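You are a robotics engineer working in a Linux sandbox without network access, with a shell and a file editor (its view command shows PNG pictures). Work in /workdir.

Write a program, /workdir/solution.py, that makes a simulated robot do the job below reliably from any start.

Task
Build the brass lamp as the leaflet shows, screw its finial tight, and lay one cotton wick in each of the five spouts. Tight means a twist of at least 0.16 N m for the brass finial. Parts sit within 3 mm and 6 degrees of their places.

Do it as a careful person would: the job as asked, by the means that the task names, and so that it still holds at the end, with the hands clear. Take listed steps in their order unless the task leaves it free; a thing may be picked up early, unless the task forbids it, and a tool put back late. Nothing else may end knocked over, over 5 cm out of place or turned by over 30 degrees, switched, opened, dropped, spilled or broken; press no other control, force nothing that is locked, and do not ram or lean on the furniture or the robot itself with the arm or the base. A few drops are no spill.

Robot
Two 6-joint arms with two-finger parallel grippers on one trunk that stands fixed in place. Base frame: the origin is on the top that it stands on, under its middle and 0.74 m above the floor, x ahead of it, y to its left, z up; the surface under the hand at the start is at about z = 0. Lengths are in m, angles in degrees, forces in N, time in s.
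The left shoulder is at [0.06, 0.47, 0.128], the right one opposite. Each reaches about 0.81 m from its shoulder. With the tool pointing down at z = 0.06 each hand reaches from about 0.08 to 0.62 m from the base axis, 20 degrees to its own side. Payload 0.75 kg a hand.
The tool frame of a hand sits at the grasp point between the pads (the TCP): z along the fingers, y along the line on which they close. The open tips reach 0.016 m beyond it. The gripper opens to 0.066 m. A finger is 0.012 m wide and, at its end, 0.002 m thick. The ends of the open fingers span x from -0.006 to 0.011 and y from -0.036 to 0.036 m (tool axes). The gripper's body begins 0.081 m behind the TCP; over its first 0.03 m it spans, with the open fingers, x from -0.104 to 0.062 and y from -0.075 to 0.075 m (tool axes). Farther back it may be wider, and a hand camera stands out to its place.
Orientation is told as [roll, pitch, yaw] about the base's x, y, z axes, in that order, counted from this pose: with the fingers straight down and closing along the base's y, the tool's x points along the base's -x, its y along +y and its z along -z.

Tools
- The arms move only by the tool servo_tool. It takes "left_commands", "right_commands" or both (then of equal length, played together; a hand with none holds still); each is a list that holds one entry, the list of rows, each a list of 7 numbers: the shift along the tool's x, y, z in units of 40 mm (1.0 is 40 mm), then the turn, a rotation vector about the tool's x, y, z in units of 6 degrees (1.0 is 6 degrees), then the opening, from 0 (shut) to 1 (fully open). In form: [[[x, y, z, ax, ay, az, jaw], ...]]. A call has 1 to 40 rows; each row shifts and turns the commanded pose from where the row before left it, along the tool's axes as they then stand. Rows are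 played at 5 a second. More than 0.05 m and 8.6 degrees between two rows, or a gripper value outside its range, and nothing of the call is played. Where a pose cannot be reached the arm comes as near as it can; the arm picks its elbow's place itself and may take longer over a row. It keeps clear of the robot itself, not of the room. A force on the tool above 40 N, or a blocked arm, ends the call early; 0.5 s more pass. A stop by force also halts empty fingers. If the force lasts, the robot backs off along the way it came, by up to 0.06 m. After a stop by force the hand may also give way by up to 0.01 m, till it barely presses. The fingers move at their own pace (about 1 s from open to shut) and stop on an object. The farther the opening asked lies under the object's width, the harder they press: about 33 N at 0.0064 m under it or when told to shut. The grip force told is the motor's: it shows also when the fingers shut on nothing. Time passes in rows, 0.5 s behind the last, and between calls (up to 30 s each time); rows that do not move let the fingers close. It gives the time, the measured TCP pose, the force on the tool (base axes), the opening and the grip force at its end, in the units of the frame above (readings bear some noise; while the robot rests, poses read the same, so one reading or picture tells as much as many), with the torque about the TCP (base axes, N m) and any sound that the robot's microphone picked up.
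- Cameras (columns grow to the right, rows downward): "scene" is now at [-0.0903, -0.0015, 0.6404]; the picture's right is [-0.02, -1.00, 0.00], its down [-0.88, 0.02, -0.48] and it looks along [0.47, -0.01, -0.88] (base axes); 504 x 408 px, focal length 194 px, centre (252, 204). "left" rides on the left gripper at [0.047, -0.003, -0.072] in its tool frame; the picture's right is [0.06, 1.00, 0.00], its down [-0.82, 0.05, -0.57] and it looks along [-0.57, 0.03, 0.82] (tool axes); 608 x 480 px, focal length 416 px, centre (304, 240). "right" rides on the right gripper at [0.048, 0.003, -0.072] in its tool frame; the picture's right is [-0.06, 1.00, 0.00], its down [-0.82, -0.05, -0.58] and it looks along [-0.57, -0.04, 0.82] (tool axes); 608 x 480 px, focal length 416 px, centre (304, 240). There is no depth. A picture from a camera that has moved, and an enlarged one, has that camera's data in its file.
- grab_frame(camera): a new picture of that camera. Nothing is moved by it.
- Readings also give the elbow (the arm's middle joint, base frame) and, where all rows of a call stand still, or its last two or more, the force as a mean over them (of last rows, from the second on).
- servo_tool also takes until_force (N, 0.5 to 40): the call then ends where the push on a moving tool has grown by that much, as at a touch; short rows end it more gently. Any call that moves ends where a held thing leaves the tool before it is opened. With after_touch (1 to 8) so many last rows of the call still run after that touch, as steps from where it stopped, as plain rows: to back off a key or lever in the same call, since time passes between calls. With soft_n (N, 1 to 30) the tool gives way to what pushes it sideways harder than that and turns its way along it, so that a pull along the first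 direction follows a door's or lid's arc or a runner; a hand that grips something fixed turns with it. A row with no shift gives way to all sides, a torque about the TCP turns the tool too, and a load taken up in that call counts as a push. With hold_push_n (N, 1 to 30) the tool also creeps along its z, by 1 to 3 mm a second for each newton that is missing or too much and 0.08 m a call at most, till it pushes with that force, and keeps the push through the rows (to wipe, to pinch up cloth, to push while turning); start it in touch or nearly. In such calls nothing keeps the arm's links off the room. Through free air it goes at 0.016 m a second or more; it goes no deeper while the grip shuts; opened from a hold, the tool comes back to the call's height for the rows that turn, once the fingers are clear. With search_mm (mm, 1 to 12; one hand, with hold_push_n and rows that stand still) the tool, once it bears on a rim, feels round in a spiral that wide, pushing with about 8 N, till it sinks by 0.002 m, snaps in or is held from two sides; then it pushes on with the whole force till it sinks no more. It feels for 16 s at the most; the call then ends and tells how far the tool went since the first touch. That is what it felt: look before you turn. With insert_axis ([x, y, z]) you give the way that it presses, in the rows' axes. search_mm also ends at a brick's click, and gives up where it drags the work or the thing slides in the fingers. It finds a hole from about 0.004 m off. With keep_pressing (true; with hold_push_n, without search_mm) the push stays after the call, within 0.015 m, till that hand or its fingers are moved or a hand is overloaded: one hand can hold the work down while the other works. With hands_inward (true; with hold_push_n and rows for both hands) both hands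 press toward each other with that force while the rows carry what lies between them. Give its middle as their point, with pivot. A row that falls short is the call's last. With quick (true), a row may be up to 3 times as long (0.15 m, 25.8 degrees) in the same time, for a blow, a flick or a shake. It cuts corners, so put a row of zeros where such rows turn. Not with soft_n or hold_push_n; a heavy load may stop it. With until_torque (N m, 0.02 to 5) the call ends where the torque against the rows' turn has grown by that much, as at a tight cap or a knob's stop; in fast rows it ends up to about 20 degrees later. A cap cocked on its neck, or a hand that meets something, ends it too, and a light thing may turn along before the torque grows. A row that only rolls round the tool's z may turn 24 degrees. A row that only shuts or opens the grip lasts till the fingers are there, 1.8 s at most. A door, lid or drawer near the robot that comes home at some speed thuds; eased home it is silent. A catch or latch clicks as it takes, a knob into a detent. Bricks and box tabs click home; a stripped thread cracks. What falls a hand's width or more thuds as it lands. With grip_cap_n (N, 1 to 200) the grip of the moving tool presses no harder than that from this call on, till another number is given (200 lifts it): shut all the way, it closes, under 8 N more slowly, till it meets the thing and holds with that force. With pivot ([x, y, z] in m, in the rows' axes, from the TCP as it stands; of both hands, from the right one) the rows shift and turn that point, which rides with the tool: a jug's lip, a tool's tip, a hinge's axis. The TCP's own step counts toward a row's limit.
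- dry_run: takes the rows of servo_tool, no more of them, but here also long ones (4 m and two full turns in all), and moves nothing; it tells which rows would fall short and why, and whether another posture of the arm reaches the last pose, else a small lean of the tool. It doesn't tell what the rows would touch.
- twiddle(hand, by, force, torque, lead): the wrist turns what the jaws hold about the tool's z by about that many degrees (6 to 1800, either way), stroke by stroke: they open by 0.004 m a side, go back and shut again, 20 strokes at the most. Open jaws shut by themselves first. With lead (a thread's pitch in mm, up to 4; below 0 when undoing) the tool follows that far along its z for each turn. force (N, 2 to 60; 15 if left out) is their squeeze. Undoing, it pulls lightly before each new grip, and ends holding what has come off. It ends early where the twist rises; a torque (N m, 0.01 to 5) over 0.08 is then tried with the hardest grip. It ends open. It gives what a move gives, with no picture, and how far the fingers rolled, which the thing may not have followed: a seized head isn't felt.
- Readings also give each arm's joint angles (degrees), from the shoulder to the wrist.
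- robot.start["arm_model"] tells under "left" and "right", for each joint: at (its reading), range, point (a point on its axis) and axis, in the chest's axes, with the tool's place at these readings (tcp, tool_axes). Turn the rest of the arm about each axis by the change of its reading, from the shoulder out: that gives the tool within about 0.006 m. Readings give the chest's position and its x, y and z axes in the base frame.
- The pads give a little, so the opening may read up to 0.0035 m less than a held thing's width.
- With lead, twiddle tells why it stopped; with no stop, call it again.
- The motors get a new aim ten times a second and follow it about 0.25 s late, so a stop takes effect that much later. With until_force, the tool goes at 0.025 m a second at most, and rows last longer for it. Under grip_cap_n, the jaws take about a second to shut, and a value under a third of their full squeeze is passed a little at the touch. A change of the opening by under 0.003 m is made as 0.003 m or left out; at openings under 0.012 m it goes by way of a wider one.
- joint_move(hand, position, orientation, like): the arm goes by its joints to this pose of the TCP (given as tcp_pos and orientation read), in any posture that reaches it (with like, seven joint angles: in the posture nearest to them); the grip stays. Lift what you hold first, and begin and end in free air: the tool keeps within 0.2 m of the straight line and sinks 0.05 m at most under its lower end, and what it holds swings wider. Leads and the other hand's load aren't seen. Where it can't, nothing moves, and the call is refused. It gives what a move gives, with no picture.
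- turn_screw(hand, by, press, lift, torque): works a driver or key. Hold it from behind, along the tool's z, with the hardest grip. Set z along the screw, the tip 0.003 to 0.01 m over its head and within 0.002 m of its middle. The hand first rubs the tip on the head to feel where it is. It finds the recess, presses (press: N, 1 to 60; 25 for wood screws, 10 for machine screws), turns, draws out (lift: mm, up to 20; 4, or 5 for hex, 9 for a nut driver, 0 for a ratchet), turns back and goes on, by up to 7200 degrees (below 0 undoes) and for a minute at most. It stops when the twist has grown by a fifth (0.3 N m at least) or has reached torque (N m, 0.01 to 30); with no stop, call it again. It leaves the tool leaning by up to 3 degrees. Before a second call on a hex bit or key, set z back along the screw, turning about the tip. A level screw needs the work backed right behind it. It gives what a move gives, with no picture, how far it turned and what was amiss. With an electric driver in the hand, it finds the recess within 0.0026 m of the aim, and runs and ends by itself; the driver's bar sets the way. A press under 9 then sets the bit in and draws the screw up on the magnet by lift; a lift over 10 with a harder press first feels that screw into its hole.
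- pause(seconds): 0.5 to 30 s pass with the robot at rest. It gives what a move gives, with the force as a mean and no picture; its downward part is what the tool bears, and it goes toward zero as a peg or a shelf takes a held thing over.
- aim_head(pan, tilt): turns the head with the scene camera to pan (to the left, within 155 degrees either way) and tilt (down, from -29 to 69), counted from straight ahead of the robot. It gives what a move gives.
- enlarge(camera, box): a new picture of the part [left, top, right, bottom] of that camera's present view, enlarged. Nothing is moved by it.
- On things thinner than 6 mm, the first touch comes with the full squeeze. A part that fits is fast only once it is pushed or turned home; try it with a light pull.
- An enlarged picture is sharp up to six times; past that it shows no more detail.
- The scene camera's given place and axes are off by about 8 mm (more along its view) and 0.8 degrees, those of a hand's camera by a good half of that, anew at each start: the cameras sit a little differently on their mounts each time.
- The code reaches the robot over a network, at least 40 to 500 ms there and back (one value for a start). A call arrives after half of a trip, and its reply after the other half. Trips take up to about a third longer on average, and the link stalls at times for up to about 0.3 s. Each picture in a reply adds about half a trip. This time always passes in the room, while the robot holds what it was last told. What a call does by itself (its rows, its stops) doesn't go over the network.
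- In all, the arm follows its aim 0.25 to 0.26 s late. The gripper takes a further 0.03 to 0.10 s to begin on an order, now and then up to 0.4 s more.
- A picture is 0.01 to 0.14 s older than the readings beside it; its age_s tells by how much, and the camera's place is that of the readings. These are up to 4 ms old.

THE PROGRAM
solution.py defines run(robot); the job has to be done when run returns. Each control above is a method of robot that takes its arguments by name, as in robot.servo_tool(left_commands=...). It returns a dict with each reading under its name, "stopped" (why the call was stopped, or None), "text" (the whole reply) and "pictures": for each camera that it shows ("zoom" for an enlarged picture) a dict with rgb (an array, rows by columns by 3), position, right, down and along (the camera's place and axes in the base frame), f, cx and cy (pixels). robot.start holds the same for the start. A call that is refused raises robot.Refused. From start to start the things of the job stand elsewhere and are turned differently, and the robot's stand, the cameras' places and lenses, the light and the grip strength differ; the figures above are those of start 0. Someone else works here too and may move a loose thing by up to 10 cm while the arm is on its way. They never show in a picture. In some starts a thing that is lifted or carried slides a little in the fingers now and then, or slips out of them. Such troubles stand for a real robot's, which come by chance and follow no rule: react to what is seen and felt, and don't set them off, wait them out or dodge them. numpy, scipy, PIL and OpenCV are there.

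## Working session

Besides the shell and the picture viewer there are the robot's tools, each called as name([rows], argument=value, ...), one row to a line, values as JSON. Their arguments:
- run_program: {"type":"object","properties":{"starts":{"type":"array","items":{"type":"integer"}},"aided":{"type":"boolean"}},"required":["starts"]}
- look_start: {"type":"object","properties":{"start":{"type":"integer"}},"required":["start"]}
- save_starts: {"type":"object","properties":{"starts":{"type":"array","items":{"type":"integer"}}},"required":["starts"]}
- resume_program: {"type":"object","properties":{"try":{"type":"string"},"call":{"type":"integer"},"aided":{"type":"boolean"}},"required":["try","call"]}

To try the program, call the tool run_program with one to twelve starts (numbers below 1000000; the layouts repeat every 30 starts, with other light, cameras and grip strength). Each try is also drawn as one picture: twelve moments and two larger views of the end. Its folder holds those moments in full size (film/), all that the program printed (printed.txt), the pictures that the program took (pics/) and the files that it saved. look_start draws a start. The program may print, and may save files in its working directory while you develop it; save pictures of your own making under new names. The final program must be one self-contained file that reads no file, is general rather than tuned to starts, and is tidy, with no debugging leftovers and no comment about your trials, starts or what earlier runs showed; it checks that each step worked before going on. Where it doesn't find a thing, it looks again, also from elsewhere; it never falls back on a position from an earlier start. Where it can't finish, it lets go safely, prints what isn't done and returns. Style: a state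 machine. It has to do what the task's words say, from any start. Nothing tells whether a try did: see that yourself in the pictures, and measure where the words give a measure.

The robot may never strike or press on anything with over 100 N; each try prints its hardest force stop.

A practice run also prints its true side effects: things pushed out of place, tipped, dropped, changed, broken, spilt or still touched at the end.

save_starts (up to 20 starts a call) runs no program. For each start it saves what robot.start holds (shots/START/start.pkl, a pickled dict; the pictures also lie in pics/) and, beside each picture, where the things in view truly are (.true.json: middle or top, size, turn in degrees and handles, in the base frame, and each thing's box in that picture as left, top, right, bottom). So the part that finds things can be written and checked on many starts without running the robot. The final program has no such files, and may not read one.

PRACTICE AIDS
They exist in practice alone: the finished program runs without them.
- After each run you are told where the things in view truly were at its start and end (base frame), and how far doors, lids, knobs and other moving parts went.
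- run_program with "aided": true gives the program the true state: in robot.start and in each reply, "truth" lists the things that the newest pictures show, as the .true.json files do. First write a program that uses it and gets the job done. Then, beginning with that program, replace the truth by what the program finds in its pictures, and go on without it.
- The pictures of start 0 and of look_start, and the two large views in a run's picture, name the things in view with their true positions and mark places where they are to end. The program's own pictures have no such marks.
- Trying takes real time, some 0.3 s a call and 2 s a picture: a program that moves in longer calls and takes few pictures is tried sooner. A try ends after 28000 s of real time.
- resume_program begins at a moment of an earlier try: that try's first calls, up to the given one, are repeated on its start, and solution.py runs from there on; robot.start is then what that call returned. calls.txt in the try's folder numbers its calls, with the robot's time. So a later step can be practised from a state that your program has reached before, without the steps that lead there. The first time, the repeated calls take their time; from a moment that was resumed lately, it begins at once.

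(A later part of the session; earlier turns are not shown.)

```bash
cd /workdir; sed -n 400,800p src/i_job.py; cat dev/hooks.py dev/build.py
```

```text
            self.sight_load(arm, self.other(arm))
        if self.offset.worst()[1] > 2.5 * MM:
            raise Setback(f"the {arm.held.shape.name} and the rod aren't seen well enough")
        log("aligned", arm.bias / MM, self.offset.worst(), "lean", arm.load_pose.axis[:2] / DEG)  # dev
        self.hover(arm, ROD_TOP + self.HOVER)

    def wiggle(self, arm):
        """Presses the caught part down lightly and tugs it to one side after another; tells if it gave."""
        caught = arm.load_pose.p[2]
        sides = self.random.uniform(0, 2 * math.pi) + 0.8 * math.pi * np.repeat(np.arange(5), 2)
        tugs = np.vstack([2.5 * MM * heading(sides), np.zeros(3)])
        arm.follow(arm.joints(self.over_rod(arm, caught - 4.5 * MM, tugs)), still=1, touching=True)
        log("  wiggled", (arm.load_pose.p - self.world.rod(ROD_TOP) - arm.bias) / MM, "from %.1f" % ((caught - ROD_TOP) / MM))  # dev
        if caught > ROD_TOP - 4 * MM:
            self.check_load(arm)
        return arm.load_pose.p[2] < caught - 2 * MM

    def lift_to(self, arm, height):
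        arm.glide(arm.pose.shifted(max(height - arm.load_pose.p[2], MM) * UP), 0.005, touching=True)
        self.check_grip(arm)

    # -------- the pieces on the rod

    def feel_down(self, arm, lowest):
        """Lowers the piece step by step, and tells whether it has got far enough to be let go."""
        catches = 0
        while arm.load_pose.p[2] > lowest + 4 * MM:
            depth = self.DEPTHS[self.DEPTHS > ROD_TOP - arm.load_pose.p[2] + 3 * MM][0]
            height = max(lowest, ROD_TOP - depth)
            arm.glide(self.over_rod(arm, height), 0.003 if depth < 0.05 else 0.006, still=1, touching=True)
            self.check_grip(arm)
            log("  down to %.1f" % ((height - ROD_TOP) / MM), (arm.load_pose.p - self.world.rod(height) - arm.bias) / MM, arm.reply[arm.name + "_contact_force"])  # dev
            if arm.load_pose.p[2] < max(height + 3 * MM, lowest + 4 * MM) or self.wiggle(arm):
                continue
            caught, catches = arm.load_pose.p[2], catches + 1
            if catches == 3:
                return caught < ROD_TOP - THREAD_LENGTH - 4 * MM
            if caught > ROD_TOP - 4 * MM:
                self.offset.age()
                self.sight_load(arm, self.other(arm))
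                self.lift_to(arm, caught + self.HOVER)
                self.hover(arm, caught + self.HOVER)
            else:
                self.lift_to(arm, caught + self.HOVER)
        return True

    def thread(self):
        """Lowers the held piece over the rod to its seat."""
        plan, world, arm = self.plan, self.world, self.plan.arm
        shape, low = arm.held.shape, plan.goal @ plan.grip
        way = [low.shifted(rise * UP) for rise in np.arange(0, ROD_TOP - plan.goal.p[2], 0.025)]
        self.present(arm)
        for _ in range(3):
            self.line_up(arm, way + [backed_off(low)])
            if self.feel_down(arm, plan.goal.p[2]):
                break
            self.lift_to(arm, ROD_TOP + 0.012)
            self.check_load(arm)
        else:
            raise Setback(f"the {shape.name} doesn't go down the rod")
        axes = swing(arm.load_pose.axis, UP) @ arm.load_pose.R
        world.doubtful = Part(shape, Pose(world.rod(SEATS[shape]), axes))
        self.let_go(arm)
        return self.choose if self.confirm_seated(arm) else self.check_rod

    def confirm_seated(self, arm):
        """Counts the doubtful part as built in if this hand's camera sees it on its seat."""
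        world, part = self.world, self.world.doubtful
        pose = part.pose.shifted(arm.bias)
        picture = self.look(arm.name, part.middle, max(part.shape.radius, part.shape.height / 2) + 0.02)
        fit = fit_part(part.shape.stacked_outline, picture, pose, spread(np.array([1.5, 1.5, 3]) * MM, 1 * DEG),
                       4 * MM, self.hand_screen(arm))
        log("seated", fit.support, fit.count, (fit.pose.p - pose.p) / MM)  # dev
        keep(picture=picture, shape=part.shape.name, pose=part.pose, fit=fit.pose, screen=self.hand_screen(arm), kind="seated")  # dev
        if fit.support < 0.36 or fit.count < 20 or norm(fit.pose.p - pose.p) > 6 * MM:
            return False
        world.confirm()
        self.note_progress()
        return True

    def check_rod(self):
        """Looks from the side at whether the doubtful part sits on the rod."""
        world = self.world
        for arm in sorted(self.arms.values(), key=lambda arm: arm is self.plan.arm):
            goal = plan_view(world, arm, world.doubtful.middle, (15, 25, 35), (0.18, 0.23))
            if goal is not None:
                self.park(self.other(arm))
                arm.jaw = FULL_OPENING
                self.travel(arm, goal)
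                if self.confirm_seated(arm):
                    break
        return self.survey

    # -------- the finial

    def about_rod(self, arm, tool, angles):
        centre = Pose(self.world.rod(0) + arm.bias, np.eye(3))
        return centre @ Pose.upright(np.zeros(3), angles) @ centre.inverse() @ tool

    @staticmethod
    def swung(arm, tool):
        """How far the hand is turned about the vertical from that tool pose."""
        return wrap(math.atan2(*arm.pose.R[1::-1, 1]) - math.atan2(*tool.R[1::-1, 1]))

    def swing_round(self, arm, tool, end, step=None, **options):
        """Swings the hand about the rod, till it is that angle from the given tool pose."""
        start = self.swung(arm, tool)
        count = math.ceil(abs(end - start) / (step or self.stroke.step) + 1)
        pace = np.minimum(np.minimum(np.arange(count) + 0.5, count - np.arange(count) - 0.5), 1)
        angles = start + (end - start) * np.cumsum(pace) / pace.sum()
        arm.follow(arm.joints(self.about_rod(arm, tool, angles)), quick=True, **options)

    def tell(self, arm, text):  # dev
        log("  ", text, ((arm.load_pose.p if arm.held else arm.pose.at(FINGERTIP)) - self.world.rod(ROD_TOP) - arm.bias) / MM, arm.reply[arm.name + "_contact_force"], arm.reply[arm.name + "_moment"], "w %.1f" % (arm.width / MM), true_of(arm.reply, "finial"), true_of(arm.reply, "foot"))  # dev
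  # dev
    def take_thread(self, arm):
        """Presses the finial on the rod, turns it on and tells whether it then resists a light pull."""
        arm.glide(self.over_rod(arm, THREAD_START - 2 * MM), 0.003, still=1, touching=True)
        self.tell(arm, "pressed")  # dev
        for _ in range(2):
            if arm.load_pose.p[2] > THREAD_START + 2.5 * MM:
                self.wiggle(arm)
        pressed = self.over_rod(arm, arm.load_pose.p[2] - 2.5 * MM)
        self.swing_round(arm, pressed, -self.stroke.half, touching=True)
        self.tell(arm, "turned on")  # dev
        seated = arm.pose
        arm.glide(seated.shifted(5 * MM * UP), 0.002, still=1, touching=True)
        self.tell(arm, "pulled")  # dev
        self.check_grip(arm)
        if arm.pose.p[2] < seated.p[2] + 2 * MM and arm.load_pose.p[2] < ROD_TOP - 1.5 * MM:
            arm.glide(seated, 0.003, touching=True)
            return True
        self.lift_to(arm, ROD_TOP + 0.012)
        self.swing_round(arm, pressed.shifted((arm.pose.p - pressed.p) * UP), 0, still=1)
        self.check_load(arm)
        return False

    def start_finial(self):
        """Sets the finial on the rod's tip and turns it till the thread holds it."""
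        world, arm, half = self.world, self.plan.arm, self.stroke.half
        sweep = self.about_rod(arm, self.plan.goal @ self.plan.grip, np.linspace(-half, half, 9))
        self.present(arm)
        for _ in range(4):
            self.line_up(arm, [sweep[k] for k in range(9)])
            if self.take_thread(arm):
                break
        else:
            raise Setback("the finial doesn't take the thread")
        world.built.append(Part(FINIAL, Pose.upright(world.rod(THREAD_START))))
        arm.held, self.turned = None, half
        arm.set_jaw(2 * FINIAL.radius + FINIAL.play, 2)
        self.note_progress()
        return self.screw

    def reach_finial(self):
        """Brings an open hand round the finial that sits on the rod."""
        world, finial = self.world, self.world.placed(FINIAL)
        for self.stroke in plan_strokes(world, self.arms.values(), [finial]):
            arm = self.stroke.arm
            self.park(self.other(arm))
            arm.jaw, self.twists = FULL_OPENING, []
            self.travel(arm, arm.joints(self.stroke.tool(finial.pose.p + arm.bias)), 0.02)
            self.sight_finial(arm)
            arm.set_jaw(2 * FINIAL.radius + FINIAL.play)
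            return self.screw
        raise Setback("neither hand can turn the finial")

    def sight_finial(self, arm):
        """Follows the lamp, which may creep while the finial is turned, by this hand's view of it."""
        world, finial = self.world, self.world.placed(FINIAL)
        picture = self.look(arm.name, finial.middle + arm.bias, 0.04)
        pose = finial.pose.shifted(arm.bias)
        fit = fit_part(FINIAL.stacked_outline, picture, pose, spread(np.array([2, 2, 0.7]) * MM, 0.3 * DEG),
                       4 * MM, self.hand_screen(arm))
        log("  finial seen", fit.support, fit.count, (fit.pose.p - pose.p) / MM, "z %.1f" % (finial.pose.p[2] / MM), world.rod(0) / MM)  # dev
        keep(picture=picture, shape=FINIAL.name, pose=pose, fit=fit.pose, screen=self.hand_screen(arm), kind="finial")  # dev
        if fit.support > 0.35:
            world.move_lamp(world.foot.pose.p + 0.6 * (fit.pose.p - pose.p))

    def twist_has_risen(self):
        """Whether the last short strokes met clearly more twist than the free ones before them."""
        excess = np.array(self.twists[:1:-1]) - np.median(self.twists[:3])
        return np.sum(excess * np.cumprod(excess > 0.05)) > 0.25

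    def screw(self):
        """One stroke: the open fingers swing back, shut on the finial and turn it on.

        Near the seat the strokes are short and alike, so that a rise in their twist stands out.
        """
        world, stroke = self.world, self.stroke
        arm, finial = stroke.arm, world.placed(FINIAL)
        near = self.turned > self.FREE_TURN - self.SHORT_STROKE
        half = min(stroke.half, (self.SHORT_STROKE if near else self.FREE_TURN - self.turned) / 2)
        self.sight_finial(arm)
        tool = stroke.tool(finial.pose.p + arm.bias)
        self.swing_round(arm, tool, half, still=1)
        arm.set_jaw(0.0)
        self.tell(arm, "closed")  # dev
        if abs(arm.width - 2 * FINIAL.radius) > 4 * MM:
            raise Setback("the finial isn't between the fingers")
        try:
            self.swing_round(arm, tool, -half, 10 * DEG if near else None, touching=True)
        finally:
            self.turned += half - self.swung(arm, tool)
        self.tell(arm, "turned %.0f" % (self.turned / DEG))  # dev
        if near:
            self.twists.append(arm.reply[arm.name + "_moment"][2])
            self.tight = self.twist_has_risen()
        height = THREAD_START - PITCH * self.turned / (2 * math.pi)
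        finial.pose = Pose.upright(world.rod(max(height, SEATS[FINIAL])))
        self.screwed = self.tight or self.turned > self.FULL_TURN
        arm.set_jaw(FULL_OPENING if self.screwed else 2 * FINIAL.radius + FINIAL.play, 2)
        if not self.screwed:
            return self.screw
        log("twists", self.twists, self.tight)  # dev
        self.draw_back(arm, 0.06)
        self.note_progress()
        return self.choose

    # -------- the wicks

    def find_dish(self):
        """Finds from the head where the lamp stands now and how the dish is turned on it."""
        world, dish = self.world, self.world.placed(DISH)
        self.clear_hands()
        self.find_foot(self.look("scene", world.foot.middle, 0.12))
        picture = self.look("scene", dish.middle + 0.015 * UP, 0.085)
        prior = spread(np.array([3, 3, 2]) * MM, np.array([0.7, 0.7, 5]) * DEG)
        fits = [fit_part(DISH.outline, picture, dish.pose @ Pose.upright(np.zeros(3), yaw * DEG), prior, 4 * MM,
                         self.finial_screen()) for yaw in range(-36, 36, 6)]
        fit = max(fits, key=lambda fit: fit.support)
        log("dish from the head", np.array([f.support for f in fits]), fit.pose.minus(dish.pose)[:3] / MM, fit.pose.minus(dish.pose)[3:] / DEG)  # dev
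        keep(picture=picture, shape=DISH.name, pose=dish.pose, fit=fit.pose, kind="headdish")  # dev
        if fit.support < 0.35:
            raise Setback("the dish isn't seen well enough")
        dish.pose = Pose(dish.pose.p, swing(fit.pose.axis, UP) @ fit.pose.R)
        self.dish_found = True
        return self.choose

    def finial_screen(self):
        return moved_balls(self.world.placed(FINIAL).pose, FINIAL.balls())

    def fit_dish(self, arm, picture, shift, yaw):
        """The dish in a hand's picture, thought to be that near its expected place and turn."""
        pose = self.world.placed(DISH).pose.shifted(arm.bias)
        prior = spread(shift * np.array([1, 1, 0.6]), np.array([0.4 * DEG, 0.4 * DEG, yaw]))
        screen = np.vstack([self.hand_screen(arm), self.finial_screen()])
        fit = fit_part(DISH.bowl_outline, picture, pose, prior, 2 * shift, screen)
        log("dish", fit.support, fit.count, fit.pose.minus(pose)[:3] / MM, fit.pose.minus(pose)[3:] / DEG, arm.bias / MM)  # dev
        keep(picture=picture, shape=DISH.name, pose=pose, fit=fit.pose, screen=screen, kind="dish", wick=arm.held and arm.load_pose)  # dev
        return fit

    def sight_dish(self, arm, picture, point):
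        """Corrects where this arm finds a point of the dish by its camera's view of the rim."""
        fit = self.fit_dish(arm, picture, 1.5 * MM, 1 * DEG)
        shift = (fit.pose @ self.world.placed(DISH).pose.inverse()).at(point) - point - arm.bias
        if fit.support > 0.4 and fit.count > 12 and norm(shift) < 6 * MM:
            arm.bias = arm.bias + shift

    def lay_wick(self):
        """Lines the held wick up with its spout and lets it go just above it."""
        plan, world, arm = self.plan, self.world, self.plan.arm
        self.carry(arm, (plan.goal @ plan.grip).shifted(0.04 * UP + arm.bias))
        picture = self.look(arm.name)
        self.sight_dish(arm, picture, plan.goal.at(WICK.middle))
        fit = fit_held_wick(picture, arm.load_pose, self.finial_screen())
        log("held wick", fit.support, fit.count, (fit.pose.p - arm.load_pose.p) @ fit.pose.R / MM)  # dev
        if fit.count >= 14 and fit.support > 0.45 + norm(fit.pose.p - arm.load_pose.p) / 0.015:
            arm.held.pose = arm.pose.inverse() @ fit.pose
        tool = plan.goal.shifted(arm.bias) @ arm.held.pose.inverse()
        if (arm.settle(tool.shifted(8 * MM * UP), 2 * MM, tries=3) > 5 * MM
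                or arm.settle(tool, np.array([0.9, 0.9, 1.2]) * MM) > 4 * MM):
            raise Setback("the wick doesn't get into its spout")
        self.check_grip(arm)
        self.look(arm.name)  # dev
        world.built.append(Part(WICK, plan.goal))
        self.inspected = False
        self.let_go(arm)
        self.note_progress()
        return self.choose

    def view_wicks(self):
        """The wicks in the dish as a hand sees them from above, trying the other hand if some are missing."""
        world, dish = self.world, self.world.placed(DISH)
        views = [(arm, plan_view(world, arm, dish.middle, (-40, -35, -30), (0.25, 0.27), 0.0))
                 for arm in self.arms.values()]
        best = None
        for arm, goal in sorted((view for view in views if view[1] is not None),
                                key=lambda view: posture_cost(*view)):
            self.park(self.other(arm))
            arm.jaw = FULL_OPENING
            self.travel(arm, goal)
            picture = self.look(arm.name, dish.middle + arm.bias, 0.085)
            fit = self.fit_dish(arm, picture, 4 * MM, 3 * DEG)
            if fit.support > 0.4:
                wicks = [Part(WICK, dish.pose @ pose) for pose in wicks_in_dish(picture, fit.pose)]
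                best = max(wicks, best or [], key=len)
                if len(best) >= 5:
                    break
        if best is None:
            raise Setback("the dish isn't seen from above")
        return best

    def inspect(self):
        """Checks that each wick lies in its spout; those that don't count as loose again."""
        world = self.world
        self.inspections += 1
        wicks, seats = self.view_wicks(), world.placed(DISH).pose @ WICK_SEATS
        world.built = [part for part in world.built if part.shape is not WICK]
        world.loose = [part for part in world.loose if not part.in_dish]
        for wick in wicks:
            seat = seats[np.argmin(norm(seats.at(WICK.middle) - wick.middle))]
            log("  wick off", (wick.middle - seat.at(WICK.middle)) @ seat.R / MM, angle_between(wick.pose.axis, seat.axis) / DEG)  # dev
            fits = (norm(wick.middle - seat.at(WICK.middle)) < 2.25 * MM
                    and angle_between(wick.pose.axis, seat.axis) < 4.5 * DEG)
            (world.built if fits else world.loose).append(wick)
        self.inspected = True
        if not world.empty_seats() or self.inspections >= self.INSPECTIONS:
            return self.finish
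        return self.choose if len(wicks) >= 5 else self.survey

    # -------- setbacks

    def recover(self):
        """Gets the hands empty and clear, and starts again from a new look."""
        world = self.world
        self.dish_found = self.inspected = False
        for arm in self.arms.values():
            arm.read(self.robot.pause(seconds=0.5))
            if arm.held and arm.width < 1.5 * MM:
                self.note_loss(arm)
            arm.regain_track()
            if arm.held:
                return self.put_back if self.setbacks < self.PATIENCE + 2 else self.lower_load
            if arm.jaw == 0:
                arm.set_jaw(min(arm.width + 0.014, FULL_OPENING), 2)
            if world and world.gaps(arm_balls(arm, arm.q, arm.width)).min() < 0.015:
                self.draw_back(arm, 0.04)
        if self.hopeless:
            return self.finish
        if not world:
            return self.orient
        world.loose = [part for part in world.loose if not part.in_dish]
        return self.check_rod if world.doubtful else self.survey

    def on_rod_line(self, arm):
        return norm(flat(arm.load_pose.p - self.world.rod(0))) < 0.015

    def note_loss(self, arm):
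        """The held part has slipped out; over the rod it may have slid down it."""
        shape = arm.held.shape
        if self.on_rod_line(arm) and shape is not WICK:
            axes = swing(arm.load_pose.axis, UP) @ arm.load_pose.R
            height = THREAD_START if shape is FINIAL else SEATS[shape]
            self.world.doubtful = Part(shape, Pose(self.world.rod(height), axes))
        arm.held = None

    def put_back(self):
        """Takes the held part off the rod and back to where it came from."""
        plan, world, arm = self.plan, self.world, self.plan.arm
        if self.on_rod_line(arm) and arm.load_pose.p[2] < ROD_TOP + 0.015:
            arm.glide(arm.pose.shifted((ROD_TOP + 0.02 - arm.load_pose.p[2]) * UP), 0.006, touching=True)
        arm.shunned.append(arm.joints(plan.goal @ plan.grip))
        tool = plan.part.pose @ plan.grip
        if norm(arm.pose.p - tool.p) > 0.05:
            self.travel(arm, arm.joints(tool.shifted(0.04 * UP)), 0.03)
        sunk = -world.ground_distance((tool @ arm.held.pose).apply(arm.held.shape.rings().reshape(-1, 3))).min()
        arm.glide(tool.shifted(max(sunk, 0) * UP), 0.005, touching=True)
        self.let_go(arm)
        return self.recover

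    def lower_load(self):
        """As a last resort, lowers the held part till something is about to touch, and lets it go."""
        arm = self.plan.arm
        path = arm.joints(arm.pose.shifted(-np.outer(np.arange(0.003, 0.4, 0.003), UP)))
        path = path[np.cumprod(arm.linkage.allows(path)) > 0]
        if len(path):
            gaps = self.world.gaps(arm_balls(arm, path, arm.width, arm.held)).min((0, 2))
            path = path[np.cumprod(gaps > -arm.held.shape.radius / 4) > 0]
        if len(path):
            arm.follow(arm.timed(path, 0.008), touching=True)
        self.let_go(arm)
        return self.recover


def run(robot):
    job = Job(robot)
    job.run(job.orient)


import pickle, time, traceback, types, zlib, base64
KEPT, CLOCK, SNAPS = [], [None], []
np.set_printoptions(precision=2, suppress=True, linewidth=220)
def log(*args):
    print("[%3d %5.0f]" % (CLOCK[0].calls, CLOCK[0].time) if CLOCK[0] else "", *[("%.2f" % a if isinstance(a, (float, np.floating)) else a) for a in args])
def _plain(v):
    if isinstance(v, Pose): return ("Pose", v.p, v.R)
    if isinstance(v, Picture): return ("Picture", v.call, v.pose.p, v.pose.R)
    return v
def keep(**entry):
    KEPT.append({k: _plain(v) for k, v in entry.items()} | {"call": CLOCK[0].calls if CLOCK[0] else 0})
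def freeze(v, memo):
    if isinstance(v, Shape): return ("@shape", v.name)
    if isinstance(v, types.MethodType): return ("@method", v.__name__)
    if type(v).__name__ in ("Recorder", "Rb"): return ("@robot",)
    if globals().get(type(v).__name__) is type(v) and hasattr(v, "__dict__"):
        if id(v) in memo: return ("@ref", id(v))
        memo[id(v)] = v
        return ("@obj", id(v), type(v).__name__, {k: freeze(x, memo) for k, x in v.__dict__.items() if k != "rgb"})
    if isinstance(v, dict): return ("@dict", [(freeze(k, memo), freeze(x, memo)) for k, x in v.items() if not (isinstance(k, str) and k in ("pictures", "truth"))])
    if isinstance(v, (list, tuple, set)): return ("@" + type(v).__name__, [freeze(x, memo) for x in v])
    return v
def thaw(v, robot, memo):
    if not isinstance(v, tuple): return v
    if v[0] == "@shape": return next(s for s in [FOOT, WICK, *SEATS] if s.name == v[1])
    if v[0] == "@method": return getattr(next(iter(memo.values())), v[1], None)
    if v[0] == "@robot": return robot
    if v[0] == "@ref": return memo[v[1]]
    if v[0] == "@obj":
        memo[v[1]] = o = object.__new__(globals()[v[2]])
        for k, x in v[3].items(): o.__dict__[k] = thaw(x, robot, memo)
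        return o
    if v[0] == "@dict": return {thaw(k, robot, memo): thaw(x, robot, memo) for k, x in v[1]}
    return dict(list=list, tuple=tuple, set=set)[v[0][1:]](thaw(x, robot, memo) for x in v[1])
def snap(job, label):
    log("STATE", label)
    if CLOCK[0]: SNAPS.append((CLOCK[0].calls, label, zlib.compress(pickle.dumps(freeze(job, {})))))
_init = Picture.__init__
def _picture(self, data):
    _init(self, data); self.call = CLOCK[0].calls if CLOCK[0] else 0
Picture.__init__ = _picture
def true_of(reply, name):
    return [(t["centre"], t["yaw"], t["tilt"], t["foot_top_z"][1]) for t in reply.get("truth") or [] if name in t["name"]]
RESUME = None
class Recorder:
    def __init__(self, robot):
        self.robot, self.start, self.Refused, self.calls, self.time, self.record = robot, robot.start, robot.Refused, 0, 0, []
        if RESUME: self.calls = RESUME[0]; self.record = [("replayed", {}, "replayed")] * RESUME[0]
    def __getattr__(self, name):
        def call(**args):
            self.calls += 1
            try: reply = getattr(self.robot, name)(**args)
            except self.Refused as e:
                self.record.append((name, args, "refused: " + str(e))); raise
            self.time = reply.get("time", self.time)
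            slim = dict(reply); slim["pictures"] = {c: {k: v for k, v in p.items() if k != "rgb"} for c, p in reply.get("pictures", {}).items()}
            self.record.append((name, args, slim))
            if "heard" in reply.get("text", "") or reply.get("stopped"): log("   TEXT", name, [l for l in reply["text"].split("\n") if "heard" in l or "stopped" in l])
            return reply
        return call
def run(robot):
    CLOCK[0] = rec = Recorder(robot)
    try:
        JOB[0] = thaw(pickle.loads(zlib.decompress(base64.b64decode(RESUME[2]))), rec, {}) if RESUME else Job(rec)
        main(JOB[0])
    except Exception:
        print(traceback.format_exc())
    finally:
        snap(JOB[0], "end")
        pickle.dump(dict(start=None if RESUME else robot.start, record=rec.record, kept=KEPT, snaps=SNAPS), open("rec.pkl", "wb"))
JOB = [None]
Job.TIME_LIMIT = 1600
def main(job):
    job.run(getattr(job, RESUME[1])) if RESUME else job.run(job.orient)
"""build.py [final] [extra.py ...] [RUN@CALL[@state]]"""
import glob,sys,pickle,base64
s=''.join(open(f).read() for f in sorted(glob.glob('/workdir/src/*.py')))
if 'final' in sys.argv:
    s=''.join(l for l in s.splitlines(True) if not l.rstrip().endswith('# dev'))
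else:
    s+=open('/workdir/dev/hooks.py').read()
    for extra in sys.argv[1:]:
        if '@' in extra:
            tag,call,*state=extra.split('@'); d=glob.glob(f'/workdir/runs/{tag}*')[0]
            snaps=pickle.load(open(d+'/rec.pkl','rb'))['snaps']
            c,label,data=[x for x in snaps if x[0]==int(call)][-1]
            label=state[0] if state else label
            s+=f'\nRESUME = {(c,label,base64.b64encode(data).decode())!r}\n'; print('resume',d,c,label)
        else: s+='\n'+open(extra).read()
compile(s,'solution.py','exec'); open('/workdir/solution.py','w').write(s); print(len(s.splitlines()),'lines')
```

```bash
cd /workdir; for d in runs/018_*; do echo == $d; grep -n "Setback\|TEXT\|Not done\|is built" $d/printed.txt | cut -c1-220; tail -2 $d/calls.txt | cut -c1-150; done
```

```text
== runs/018_start53
416:Setback: the wick doesn't get into its spout
499:The lamp is built.
540 981.3 s enlarge
541 989.0 s servo_tool
== runs/018_start54
71:Setback: the large collar isn't seen where it was
167:Setback: the small collar and the rod aren't seen well enough
303:Setback: the top sleeve and the rod aren't seen well enough
361:[372   812]    TEXT servo_tool ['stopped in row 2 (left hand): the force on the tool passed its limit at 40 N (the readings are from after the stop); the commanded pose is now the measured one']
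362:Setback: the left arm was stopped: stopped in row 2 (left hand): the force on the tool passed its limit at 40 N (the readings are from after the stop); the commanded pose is now the measured one
554:The lamp is built.
584 1251.0 s servo_tool
585 1257.8 s servo_tool
== runs/018_start55
153:Setback: the stem bead isn't in the fingers as it should be
403:Setback: the wick isn't seen where it was
464:The lamp is built.
491 1024.3 s enlarge
492 1031.8 s servo_tool
== runs/018_start56
190:Setback: the oil dish isn't seen where it was
424:The lamp is built.
456 809.4 s enlarge
457 816.6 s servo_tool
== runs/018_start58
126:[135   276]    TEXT servo_tool ['stopped in row 5 (left hand): the held thing left the tool; the commanded pose is now the measured one']
127:Setback: the left arm was stopped: stopped in row 5 (left hand): the held thing left the tool; the commanded pose is now the measured one
261:Setback: the finial isn't seen where it was
277:Setback: the left arm was stopped: out of reach
293:Setback: the left arm was stopped: out of reach
534:The lamp is built.
537 1075.7 s enlarge
538 1083.7 s servo_tool
== runs/018_start59
151:Setback: the stem bead isn't seen where it was
428:The lamp is built.
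456 897.8 s enlarge
457 906.1 s servo_tool
== runs/018_start61
98:Setback: the vase piece isn't seen where it was
302:Setback: the finial and the rod aren't seen well enough
331:Setback: the finial and the rod aren't seen well enough
356:Setback: the right hand finds no place to watch the rod from
381:Setback: the right hand finds no place to watch the rod from
407:Setback: the right hand finds no place to watch the rod from
433:Setback: the right hand finds no place to watch the rod from
460:Setback: the right hand finds no place to watch the rod from
465:Not done: the finial isn't on the lamp; the finial wasn't felt to be tight; 5 of the spouts have no wick in place.
493 1048.2 s servo_tool
494 1049.3 s servo_tool
== runs/018_start69
459:The lamp is built.
502 837.8 s enlarge
503 843.1 s servo_tool
== runs/018_start72
455:The lamp is built.
507 889.6 s servo_tool
508 890.6 s servo_tool
== runs/018_start73
223:Setback: the top sleeve isn't seen where it was
240:Setback: the top sleeve isn't seen where it was
257:Setback: the top sleeve isn't seen where it was
274:Setback: the top sleeve isn't seen where it was
291:Setback: the top sleeve isn't seen where it was
308:Setback: the top sleeve isn't seen where it was
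325:Setback: the top sleeve isn't seen where it was
328:Not done: the top sleeve isn't on the lamp; the finial isn't on the lamp; the finial wasn't felt to be tight; 5 of the spouts have no wick in place.
290 651.9 s servo_tool
291 661.0 s servo_tool
== runs/018_start79
131:[141   285]    TEXT servo_tool ['stopped in row 5 (left hand): the held thing left the tool; the commanded pose is now the measured one']
132:Setback: the left arm was stopped: stopped in row 5 (left hand): the held thing left the tool; the commanded pose is now the measured one
234:Setback: the oil dish and the rod aren't seen well enough
553:The lamp is built.
589 1120.6 s enlarge
590 1126.7 s servo_tool
== runs/018_start82
73:Setback: the large collar isn't seen where it was
100:[ 92   194]    TEXT servo_tool ['heard: thud', 'stopped in row 8 (left hand): the held thing left the tool; the commanded pose is now the measured one']
101:Setback: the left arm was stopped: stopped in row 8 (left hand): the held thing left the tool; the commanded pose is now the measured one
125:Setback: the large collar isn't seen where it was
321:Setback: the left arm was stopped: out of reach
339:[318   608]    TEXT servo_tool ['stopped in row 5 (left hand): the held thing left the tool; the commanded pose is now the measured one']
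340:Setback: the left arm was stopped: stopped in row 5 (left hand): the held thing left the tool; the commanded pose is now the measured one
375:Setback: the right hand finds no place to watch the rod from
400:Setback: the right hand finds no place to watch the rod from
425:Setback: the right hand finds no place to watch the rod from
450:Setback: the right hand finds no place to watch the rod from
475:Setback: the right hand finds no place to watch the rod from
480:Not done: the finial isn't on the lamp; the finial wasn't felt to be tight; 5 of the spouts have no wick in place.
458 893.6 s servo_tool
459 894.7 s servo_tool
```

```bash
cd /workdir; cat dev/rec.py dev/t59.py dev/t60.py dev/t61.py dev/t62.py dev/t52.py dev/t14.py
```

```text
exec(open('/workdir/dev/load.py').read())
sys.path.insert(0,'/workdir/dev')
from mont import mont
from PIL import Image
class Run:
    def __init__(self,tag):
        self.dir=(glob.glob(f'/workdir/runs/{tag}')+glob.glob(f'/workdir/runs/{tag}*'))[0]; d=pickle.load(open(self.dir+'/rec.pkl','rb'))
        self.start,self.record,self.kept,self.state,self.snaps=d['start'],d['record'],d['kept'],d.get('state'),d.get('snaps')
        files=sorted(f for f in glob.glob(self.dir+'/pics/*.png') if not os.path.basename(f).startswith('000'))
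        files.sort(key=lambda f:int(os.path.basename(f).split('_')[0]))
        calls=[i+1 for i,r in enumerate(self.record) if not isinstance(r[2],str) and r[2].get('pictures')]
        self.files=dict(zip(calls,files[len(files)-len(calls):]))
    def data(self,call):
        p=dict(list(self.record[call-1][2]['pictures'].values())[0]); p['rgb']=np.array(Image.open(self.files[call]).convert('RGB')); return p
    def picture(self,entry):
        _,call,p,R=entry; pic=Picture(self.data(call)); pic.pose=Pose(p,R); return pic
    def job(self,call=1e9):
        return thaw(pickle.loads(zlib.decompress([x for x in self.snaps if x[0]<=call][-1][2])),Rb(),{})
    def arms(self):
        rb=Rb(); rb.start=self.start; arms={h:Arm(rb,h) for h in('left','right')}
        for h in arms:
            arms[h].calibration.told_mount=Pose(*self.state['mount'][h]); arms[h].calibration.set(self.state['cal'][h])
        return arms
    def show(self,calls,cols=3,scale=1.0,out='/workdir/pics/a.png'):
        ims=[]
        for c in calls:
            a=self.record[c-1][1]; rgb=self.data(c)['rgb']
            rgb=(255*(rgb/255)**0.75).astype(np.uint8)
            ims.append(rgb if a.get('camera')=='scene' else np.ascontiguousarray(rgb[::-1,::-1]))
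        mont(ims,out,cols,scale,['%d %s'%(c,self.record[c-1][1].get('camera')) for c in calls])
P=lambda e:Pose(e[1],e[2])
def draw(p,groups,flip=True,k=1):
    im=cv2.resize((255*(p.rgb/255)**0.7).astype(np.uint8),None,fx=k,fy=k,interpolation=cv2.INTER_CUBIC)
    for pts,n,j in groups:
        for u in p.project(pts): cv2.circle(im,tuple(np.int32((u+0.5)*k*8-4).tolist()),12,(0,255,255) if j is brass_edge else (0,255,0),-1,cv2.LINE_AA,3)
    return np.ascontiguousarray(im[::-1,::-1]) if flip else im
if __name__=='__main__':
    r=Run(sys.argv[1])
    if len(sys.argv)>2: r.show([int(c) for c in sys.argv[2].split(',')],int(sys.argv[3]) if len(sys.argv)>3 else 3,float(sys.argv[4]) if len(sys.argv)>4 else 1)
    else: print(list(r.files))
def world_of(r):
    s=r.state; W=World(Pose(*s['board'])); W.rails=s['rails']; mk=lambda t:Part(SHAPES[t[0]],Pose(t[1],t[2]))
    W.foot=mk(s['foot']); W.loose=[mk(t) for t in s['loose']]; W.built=[mk(t) for t in s['built']]; return W
exec(open('/workdir/dev/rec.py').read().split("if __name__")[0])
ims=[];labels=[]
for spec in sys.argv[1:]:
    tag,calls=spec.split(':'); r=Run(tag)
    for c in map(int,calls.split(',')):
        for k in r.kept:
            if k.get('kind') in('sight','load','seated','finial') and k['picture'][1]==c:
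                p=r.picture(k['picture']); sh=SHAPES[k['shape']]
                im=draw(p,list(sh.outline(p,P(k['pose']))),flip=False)
                for pts,n,j in sh.outline(p,P(k['fit'])):
                    for u in p.project(pts): cv2.circle(im,tuple(np.int32(u).tolist()),2,(255,0,255),-1)
                ims.append(np.ascontiguousarray(im[::-1,::-1])); labels.append('%s %d'%(tag[-2:],c))
mont(ims,'/workdir/pics/a.png',4,0.62,labels)
exec(open('/workdir/dev/rec.py').read().split("if __name__")[0])
import re
for d in sorted(glob.glob('/workdir/runs/01[678]*')):
    txt=open(d+'/printed.txt').read().split('\n'); arm=None; out={'left':[],'right':[]}; bad=0
    for l in txt:
        m=re.search(r'plan .* (thread|start_finial) (left|right)',l)
        if m: arm=m.group(2)
        m=re.search(r'sight (left|right) sup ([\d.]+) n (\d+).* dz ([-\d.]+)',l)
        if m and m.group(1)!=arm:
            if float(m.group(2))>0.3: out[arm].append(float(m.group(4)))
            else: bad+=1
    print(os.path.basename(d).ljust(12),'bad',bad,'L',np.array(out['left']).round(0).astype(int),'R',np.array(out['right']).round(0).astype(int))
r=Run('018_start54'); job=r.job(165)
for name,arm in job.arms.items():
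    arm.read(r.record[162][2]); c=arm.calibration; p0=arm.pose; v0=c.values.copy()
    Calibration.DOUBT[5]=1.2*DEG; c.solve(); print(name,arm.pose.minus(p0)[:3]/MM,np.degrees(c.offsets)); Calibration.DOUBT[5]=2.5*DEG
exec(open('/workdir/dev/rec.py').read().split("if __name__")[0])
S=[]
for d in sorted(glob.glob('/workdir/runs/01[678]*')):
    tag=os.path.basename(d); r=Run(tag)
    for k in r.kept:
        if k.get('kind')=='sight':
            c=k['picture'][1]
            cam=r.record[c-1][1]['camera']
            eye=k['picture'][2]; pose=P(k['pose'])
            if norm(eye-pose.p)<0.15: continue
            S.append(dict(tag=tag,call=c,cam=cam,data=r.data(c),eye=Pose(*k['picture'][2:]),pose=pose,fit=P(k['fit']),rod=k['rod'],screen=k['screen'],shape=k['shape']))
print(len(S))
for s in S:
    s['eye']=(s['eye'].p,s['eye'].R); s['pose']=(s['pose'].p,s['pose'].R); s['fit']=(s['fit'].p,s['fit'].R); s['data']['rgb']=cv2.imencode('.png',s['data']['rgb'])[1]
pickle.dump(S,open('/tmp/sights.pkl','wb'))
exec(open('/workdir/dev/rec.py').read().split("if __name__")[0])
S=pickle.load(open('/tmp/sights.pkl','rb'))
def pic(s):
    d=dict(s['data']); d['rgb']=cv2.imdecode(d['rgb'],1); p=Picture(d); p.pose=Pose(*s['eye']); return p
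def side(s,p):
    shape=SHAPES[s['shape']]; fit=Pose(*s['fit'])
    lowest = max(ROD_TOP - 0.035, SEATS[shape] + (13 if shape is SLEEVE else 1) * MM)
    eye = fit.inverse().at(p.pose.p)
    covered = shape.radius * max(eye[2] - ROD_TOP + fit.p[2], 0) / norm(eye[:2])
    return rod_offset(p, s['rod'], (lowest, min(ROD_TOP - 2 * MM, fit.p[2] - covered - MM)), 5 * MM, s['screen'])
def strip(s,p):
    aside,off,st=side(s,p)
    pts=s['rod']+(ROD_TOP+np.arange(14,-22,-0.2)*MM)[:,None,None]*UP+(off+np.arange(-7,7.01,0.2)*MM)[:,None]*aside
    return (255*(p.sample(p.project(pts))/255)**0.7).astype(np.uint8)
if __name__=='__main__':
    ims=[];rng=np.random.default_rng(0)
    for i in rng.permutation(len(S))[:100]:
        s=S[i]; im=np.ascontiguousarray(strip(s,pic(s))); im[70,:8]=(255,0,0); ims.append(im)
    rows=[np.hstack(ims[k:k+20]) for k in range(0,100,20)]
    Image.fromarray(np.vstack(rows)).save('/workdir/pics/a.png')
exec(open('/workdir/dev/rec.py').read().split("if __name__")[0])
def told(arm, reply):
    arm.read(reply)
cases=[('016_start1',65),('016_start4',64),('016_start4',65),('016_start5',327),('017_start42',64)]
for tag,call in cases:
    r=Run(tag); job=r.job(call)
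    rep=r.record[call-1][2]
    for a in job.arms.values(): a.read(rep)
    L,R=job.arms['left'],job.arms['right']
    print(tag,call,[s[1] for s in r.snaps if s[0]<=call][-1],job.plan.part.shape.name,job.plan.arm.name)
    bl,br=arm_balls(L,L.q,L.width),arm_balls(R,R.q,R.width)
    d=norm(bl[:,None,:3]-br[None,:,:3])-bl[:,None,3]-br[None,:,3]
    i,j=np.unravel_index(d.argmin(),d.shape)
    nl=len(link_balls(L,L.q)); 
    print('  gap %.1f'%(d.min()/MM),i-nl,j-nl,len(FINGER_BALLS)*2,len(BODY_BALLS),len(WRIST_BALLS),'tool-frame',L.pose.inverse().at(bl[i,:3])/MM,R.pose.inverse().at(br[j,:3])/MM)
    # nominal
    def nominal(a):
        return moved_balls(a.linkage.forward(a.q),hand_balls(a.width))
    nl_,nr_=nominal(L),nominal(R)
    d=norm(nl_[:,None,:3]-nr_[None,:,:3])-nl_[:,None,3]-nr_[None,:,3]
    i,j=np.unravel_index(d.argmin(),d.shape)
    print('  nominal gap %.1f'%(d.min()/MM),L.told.inverse().at(nl_[i,:3])/MM,R.told.inverse().at(nr_[j,:3])/MM)
    print('  q',np.degrees(L.q),np.degrees(R.q),'own',own_gap(L,L.q)/MM,own_gap(R,R.q)/MM)
    print('  offsets',np.degrees(L.calibration.offsets),np.degrees(R.calibration.offsets), L.calibration.values[6:9]/MM,R.calibration.values[6:9]/MM)
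exec(open('/workdir/dev/load.py').read())
def true_world(n):
    T=truth(n)['things']; b=[t for t in T if 'board' in t['name']]; f=[t for t in T if 'foot' in t['name']][0]['centre']
    W=World(Pose.upright([*(b[0]['centre'][:2] if b else (f[0]-.025,f[1])),0.])); W.rails=np.array([-0.085,-0.175,0])
    W.foot=Part(FOOT,Pose.upright([f[0],f[1],0.012]))
    for t in T:
        s=[s for s in SEATS if s.name in t['name']]
        if s:
            s=s[0]; tilt=t['tilt']*DEG; yaw=t['yaw']*DEG-math.pi/2
            if s is LARGE_COLLAR and tilt>0.1: yaw=math.pi
            R=turn(UP,yaw)@turn(Y,tilt); W.loose.append(Part(s,W.rested(s,Pose(np.array(t['centre'])-R@s.middle,R))))
    for k in range(5): W.loose.append(Part(WICK,Pose.along(W.board.at([-0.085-0.026,-0.105-0.035*k,0.0232]),X)))
    return W
if __name__=='__main__':
  for n in map(int,sys.argv[1:]):
    W=true_world(n); rb=start(n); arms=[Arm(rb,h) for h in('left','right')]; print('start',n,W.foot.pose.p)
    t0=time.time(); print('  cal',[len(plan_calibration(W,a)) for a in arms],time.time()-t0)
    for s in STACK+[FINIAL]:
        part=[p for p in W.loose if p.shape is s]
        if part:
          part=part[0]; t0=time.time()
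          for pl in (plan_threading,plan_standing,plan_laying)[s is FINIAL:]:
            P=pl(W,arms,part)
            if P: break
          if P: print('  %-13s %-14s %-5s cost %.1f tilt %3.0f slide %3.0f'%(s.name,pl.__name__,P.arm.name,P.cost,angle_between(P.grip.axis,-UP)/DEG,(P.goal.p[2]-SEATS[s])/MM),np.round(np.degrees(P.arm.joints(part.pose@P.grip))),np.round(np.degrees(P.arm.joints(P.goal@P.grip))),'%.1fs'%(time.time()-t0))
          else: print('  ',s.name,'NONE')
          W.loose.remove(part)
        W.built.append(Part(s,Pose.upright(W.rod(SEATS[s]))))
```

```bash
cd /workdir; sed -n 335,385p runs/018_start54/printed.txt | cut -c1-250; echo; sed -n 255,300p runs/018_start58/printed.txt | cut -c1-250; echo; sed -n 310,345p runs/018_start82/printed.txt | cut -c1-250
```

```text
[348   757]   wiggled [-1.58 -0.25 -5.14] from -0.7
[349   757] in hand 0.42 0.41 85 [ 0.63 -0.27 -0.23] [-1.07  0.09  0.3 ] 22.10
[350   759]   down to -17.5 [-1.59 -0.39  4.74] [4.8, 10.1, 2.4]
[351   763]   wiggled [ -1.48   0.01 -19.49] from -12.8
[352   764]   down to -28.0 [-1.13  0.24 -2.  ] [0.9, 5.3, 11.7]
[355   767] seated 0.35 84 [-0.22  0.46 -1.56]
[355   767] STATE check_rod
[358   773] seated 0.58 86 [0.17 0.61 1.28]
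[358   773] STATE survey
[363   778] foot again 0.72 64 [-0.11  0.07 -0.11]
[363   778]    foot [279.1  -43.36  28.  ] 0.00 0.00
[363   778]    finial [190.32 102.18  23.59] 90.49 0.81
[363   778]    wick [ 167.86 -215.51   23.2 ] 90.00 0.00
[363   778]    wick [ 167.86 -180.35   23.2 ] 90.00 0.00
[363   778]    wick [ 167.95 -145.23   23.2 ] 90.00 0.00
[363   778]    wick [ 167.83 -285.85   23.2 ] 90.00 0.00
[363   778]    wick [ 168.06 -250.64   23.2 ] 90.00 0.00
[363   778] STATE calibrate_arms
[363   778] STATE choose
[363   778] plan finial set_down left 4.32 tilt 60.00 goal [  23.61 -177.26 -206.  ] [ -59.    3.  135.  -57.   23. -117.] [-79.  55.  55.  63.  35. -88.]
[363   778] STATE pick
[365   787] close look 0.73 [ 1.15 -0.5   1.88] [0.22 0.03 1.26]
[367   791]      settle [ 0.9  -0.38  0.1 ]
[368   792] closed 22.80 23.60 19.90
[370   794] in hand 0.67 0.68 109 [ 0.84 -0.42 -1.86] [-0.12  1.04  0.21] 22.80
[370   794] STATE set_down
[372   812]    TEXT servo_tool ['stopped in row 2 (left hand): the force on the tool passed its limit at 40 N (the readings are from after the stop); the commanded pose is now the measured one']
Setback: the left arm was stopped: stopped in row 2 (left hand): the force on the tool passed its limit at 40 N (the readings are from after the stop); the commanded pose is now the measured one
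[372   812] STATE recover
[374   814] STATE put_back
[378   831] STATE recover
[380   833] STATE survey
[385   840] foot again 0.72 64 [-0.03  0.02 -0.11]
[385   840]    foot [279.08 -43.34  28.  ] 0.00 0.00
[385   840]    finial [192.15 103.2   23.5 ] 90.65 0.80
[385   840]    wick [ 167.85 -215.5    23.2 ] 90.00 0.00
[385   840]    wick [ 167.81 -180.36   23.2 ] 90.00 0.00
[385   840]    wick [ 167.95 -145.23   23.2 ] 90.00 0.00
[385   840]    wick [ 167.84 -285.84   23.2 ] 90.00 0.00
[385   840]    wick [ 167.98 -250.61   23.2 ] 90.00 0.00
[385   840] STATE calibrate_arms
[385   840] STATE choose
[385   840] plan finial set_down left 6.10 tilt 50.00 goal [ -36.33 -117.24 -206.  ] [-55.   3. 140. -89.  24.  99.] [-84.  41.  77.  56.  35.  90.]
[385   840] STATE pick
[387   846] close look 0.71 [1.04 0.94 1.17] [-0.15 -0.01  1.25]
[389   850]      settle [-0.7   1.26  0.55]
[390   851] closed 22.80 23.60 19.90
[392   853] in hand 0.65 0.63 93 [-0.49  0.44  2.1 ] [0.03 0.17 0.03] 22.80
[392   853] STATE set_down
[395   882] in hand 0.81 0.81 96 [ 0.98  1.15 -1.75] [-2.27  0.28 -2.72] 22.80
[399   889] STATE choose

[268   548]   down to -28.0 [-0.14  0.46  1.98] [2.9, -9.4, 3.6]
[271   551] seated 0.70 82 [-1.22 -0.57  0.27]
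[271   551] STATE choose
[271   551] plan finial set_down left 2.10 tilt 90.00 goal [ -71.74  100.19 -194.04] [-79.  24.  95.  -2.  61.  76.] [-68.  11. 115.  -2.  53. 147.]
[271   551] STATE pick
[274   564] close look 0.58 [ 0.71 -0.09  1.26] [-0.58  1.46  0.21]
Setback: the finial isn't seen where it was
[274   564] STATE recover
[276   567] STATE survey
[280   575] foot again 0.74 64 [ 0.29 -0.71 -0.07]
[280   575]    foot [286.37  22.66  28.  ] 0.00 0.00
[280   575]    finial [137.29  28.73  31.54] 74.87 0.78
[280   575]    wick [176.55 -82.23  23.2 ] 90.00 0.00
[280   575]    wick [ 176.91 -117.36   23.2 ] 90.00 0.00
[280   575]    wick [ 177.19 -152.49   23.2 ] 90.00 0.00
[280   575]    wick [ 177.2  -187.61   23.2 ] 90.00 0.00
[280   575]    wick [ 177.55 -222.71   23.2 ] 90.00 0.00
[280   575] STATE calibrate_arms
[280   575] STATE choose
[280   575] plan finial set_down left 3.48 tilt 55.00 goal [ -96.35  120.12 -206.  ] [ -89.   27.   90.   18.   69. -119.] [-99.  17. 126.  58.  68.  37.]
[280   575] STATE pick
[282   586] close look 0.79 [1.41 0.53 0.65] [ -1.34 -14.34   4.48]
Setback: the left arm was stopped: out of reach
[283   588] STATE recover
[287   593] STATE survey
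[292   599] foot again 0.74 64 [-0.01 -0.02 -0.07]
[292   599]    foot [286.36  22.64  28.  ] 0.00 0.00
[292   599]    finial [137.3   28.78  31.37] 74.96 0.79
[292   599]    wick [176.55 -82.26  23.2 ] 90.00 0.00
[292   599]    wick [ 176.91 -117.34   23.2 ] 90.00 0.00
[292   599]    wick [ 177.19 -152.49   23.2 ] 90.00 0.00
[292   599]    wick [ 177.2  -187.61   23.2 ] 90.00 0.00
[292   599]    wick [ 177.55 -222.73   23.2 ] 90.00 0.00
[292   599] STATE calibrate_arms
[292   599] STATE choose
[292   599] plan finial set_down left 3.45 tilt 55.00 goal [ -96.34  120.14 -206.  ] [ -90.   25.   94.   20.   65. -123.] [-99.  17. 126.  58.  68.  37.]
[292   599] STATE pick
[294   608] close look 0.76 [1.39 0.72 0.73] [  4.79 -11.93   3.52]
Setback: the left arm was stopped: out of reach
[295   610] STATE recover
[299   615] STATE survey
[303   620] foot again 0.74 64 [ 0.01  0.01 -0.07]
[303   620]    foot [286.37  22.65  28.  ] 0.00 0.00
[303   620]    finial [139.07  27.97  23.62] 90.53 0.78
[303   620]    wick [176.55 -82.24  23.2 ] 90.00 0.00
[303   620]    wick [ 176.91 -117.36   23.2 ] 90.00 0.00

[292   559]   down to -6.5 [-1.03  0.11  3.94] [7.0, -7.1, 3.8]
[293   562]   wiggled [-0.61  0.48 -6.05] from -2.6
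[294   562] in hand 0.62 0.63 71 [0.39 1.12 0.1 ] [ 0.27 -1.61  0.  ] 21.20
[295   564]   down to -17.5 [-0.88  0.06  4.93] [6.5, -7.5, 5.9]
[296   567]   wiggled [ -0.64   0.3  -15.49] from -12.6
[297   569]   down to -28.0 [-0.68  0.51  1.69] [5.8, -8.2, 3.2]
[300   572] seated 0.73 82 [-0.07 -0.76 -1.48]
[300   572] STATE choose
[300   572] plan finial set_down left 4.05 tilt 70.00 goal [ -80.36  125.69 -206.  ] [-94.  24. 114.  52.  66.  37.] [ -85.   29.  116.   49.   90. -153.]
[300   572] STATE pick
[302   577] close look 0.73 [-0.27  0.32  0.5 ] [-0.05  0.19 -0.01]
Setback: the left arm was stopped: out of reach
[303   579] STATE recover
[307   583] STATE survey
[312   594] foot again 0.71 63 [ 0.27 -0.39 -0.09]
[312   594]    foot [318.78 105.61  28.  ] 0.00 0.00
[312   594]    finial [182.93 120.35  14.35] 119.25 0.88
[312   594]    wick [251.9 -24.5  23.2] 90.00 0.00
[312   594]    wick [251.77 -59.49  23.2 ] 90.00 0.00
[312   594]    wick [251.6  -94.46  23.2 ] 90.00 0.00
[312   594]    wick [ 251.19 -129.44   23.2 ] 90.00 0.00
[312   594]    wick [ 250.99 -164.35   23.2 ] 90.00 0.00
[312   594] STATE calibrate_arms
[312   594] STATE choose
[312   594] plan finial set_down left 1.69 tilt 90.00 goal [  40.22  151.39 -194.04] [ -84.   21.  108.   31.   63. -118.] [-37.   9. 117.  -1.  51. -31.]
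[312   594] STATE pick
[314   601] close look 0.67 [-1.24  0.74  0.31] [ 0.03 -0.12 -0.51]
[316   605]      settle [0.35 0.35 0.03]
[317   606] closed 22.70 23.60 26.50
[318   608]    TEXT servo_tool ['stopped in row 5 (left hand): the held thing left the tool; the commanded pose is now the measured one']
Setback: the left arm was stopped: stopped in row 5 (left hand): the held thing left the tool; the commanded pose is now the measured one
[318   608] STATE recover
[322   612] STATE survey
[327   618] foot again 0.71 63 [ 0.04  0.01 -0.1 ]
[327   618]    foot [318.82 105.62  28.  ] 0.00 0.00
[327   618]    finial [142.35 160.55  11.52] 90.55 0.87
```

```bash
cd /workdir; sed -n 398,422p runs/018_start53/printed.txt | cut -c1-250; echo; sed -n 144,160p runs/018_start55/printed.txt | cut -c1-250; echo; sed -n 396,410p runs/018_start55/printed.txt | cut -c1-250; cat dev/load.py
```

```text
[454   823] dish 0.66 125 [ 0.34 -0.14  1.  ] [-0.01 -0.05  0.25] [ 0.43  1.5  -0.58]
[454   823] held wick 0.53 14 [-0.11  0.    1.3 ]
[455   825]      settle [0.53 0.34 1.16]
[456   826]      settle [-0.35 -0.58  1.27]
[457   828]      settle [-0.45 -0.67  0.97]
[458   829]      settle [-0.75 -0.07 -0.02]
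[461   832] STATE choose
[461   832] plan wick lay_wick right 4.74 tilt 75.00 goal [ 10.29 -17.15 203.9 ] [ 49.  15. 110.  13.  64.  44.] [ 55.  28.  53.  -3.  77. 112.]
[461   832] STATE pick
[463   836] close look [-1.04  1.72  0.  ] 179.93
[465   840]      settle [-0.14  0.06 -0.54]
[466   841] closed 6.10 6.40 26.50
[467   843] STATE lay_wick
[470   850] dish 0.78 111 [ 1.51  1.56 -0.81] [ 0.38 -0.16  0.1 ] [-0.94  0.48  0.  ]
[470   850] held wick 0.77 14 [-0.11  0.   -0.71]
[471   853]      settle [-1.96 -0.07  3.5 ]
[472   854]      settle [ 0.76 -0.58 -5.12]
[473   855]      settle [ 1.44 -0.    5.83]
Setback: the wick doesn't get into its spout
[473   855] STATE recover
[475   857] STATE put_back
[479   874] STATE recover
[481   876] STATE survey
[485   879] foot again 0.76 62 [ 0.05 -0.12 -0.1 ]
[485   879]    foot [370.82  34.59  28.  ] 0.00 0.00

[157   344]   down to -75.0 [0.85 0.34 1.12] [-0.5, 4.1, 1.4]
[158   346]   down to -96.0 [0.38 0.02 1.1 ] [0.8, -0.5, 2.8]
[161   349] seated 0.53 100 [ 0.13  0.44 -0.39]
[161   349] STATE choose
[161   349] plan stem bead thread left 0.83 tilt 10.00 goal [0. 0. 1.] [-43.  -5. 138.   0.  58.  13.] [-64.  21.  74.   6.  90.  64.]
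[161   349] STATE pick
[163   357] close look 1.06 [ 0.46 -1.02  0.83] [-0.32 -0.37  1.02]
[165   361]      settle [-0.14  1.09  0.81]
[166   362] closed 0.00 29.68 21.30
Setback: the stem bead isn't in the fingers as it should be
[166   362] STATE recover
[170   368] STATE survey
[175   375] foot again 0.74 65 [ 0.26 -0.18 -0.12]
[175   375]    foot [263.88  76.    28.  ] 0.00 0.00
[175   375]    oil dish [ 290.   -104.16   24.14] 0.57 0.98
[175   375]    stem bead [146.59 308.17  21.88] 0.08 1.00
[175   375]    top sleeve [170.15  75.44  20.84] 0.02 0.99

[442   929] held wick 0.67 14 [-0.17  0.01  0.43]
[443   932]      settle [ 1.75 -0.06  2.18]
[444   933]      settle [-0.14 -0.1   1.01]
[445   935]      settle [-0.47 -0.26 -0.26]
[448   938] STATE choose
[448   938] plan wick lay_wick right 4.68 tilt 65.00 goal [ -2.96 -19.78 203.9 ] [ 86.   6. 128. -36.  50. 107.] [ 67.  32.  47.   2.  88. -16.]
[448   938] STATE pick
Setback: the wick isn't seen where it was
[450   943] STATE recover
[452   946] STATE survey
[457   953] foot again 0.77 64 [-0.09  0.08 -0.13]
[457   953]    foot [264.72  75.47  28.  ] 0.00 0.00
[457   953]    wick [ 152.55 -168.48   23.2 ] 90.00 0.00
[457   953] STATE calibrate_arms
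[457   953] STATE choose
import pickle,sys,glob,os,time,json
_s=''.join(open(f).read() for f in sorted(glob.glob('/workdir/src/*.py')))+open('/workdir/dev/hooks.py').read()
open('/tmp/all_%d.py'%os.getuid(),'w').write(_s); exec(compile(_s,'/tmp/all_%d.py'%os.getuid(),'exec'))
class Rb:
    class Refused(Exception): pass
def start(n):
    rb=Rb(); rb.start=pickle.load(open(f'/workdir/shots/{n}/start.pkl','rb')); return rb
def truth(n):
    return json.load(open(glob.glob(f'/workdir/shots/{n}/pics/*scene*.true.json')[0]))
SHAPES={s.name:s for s in STACK+[FOOT,FINIAL,WICK]}
```

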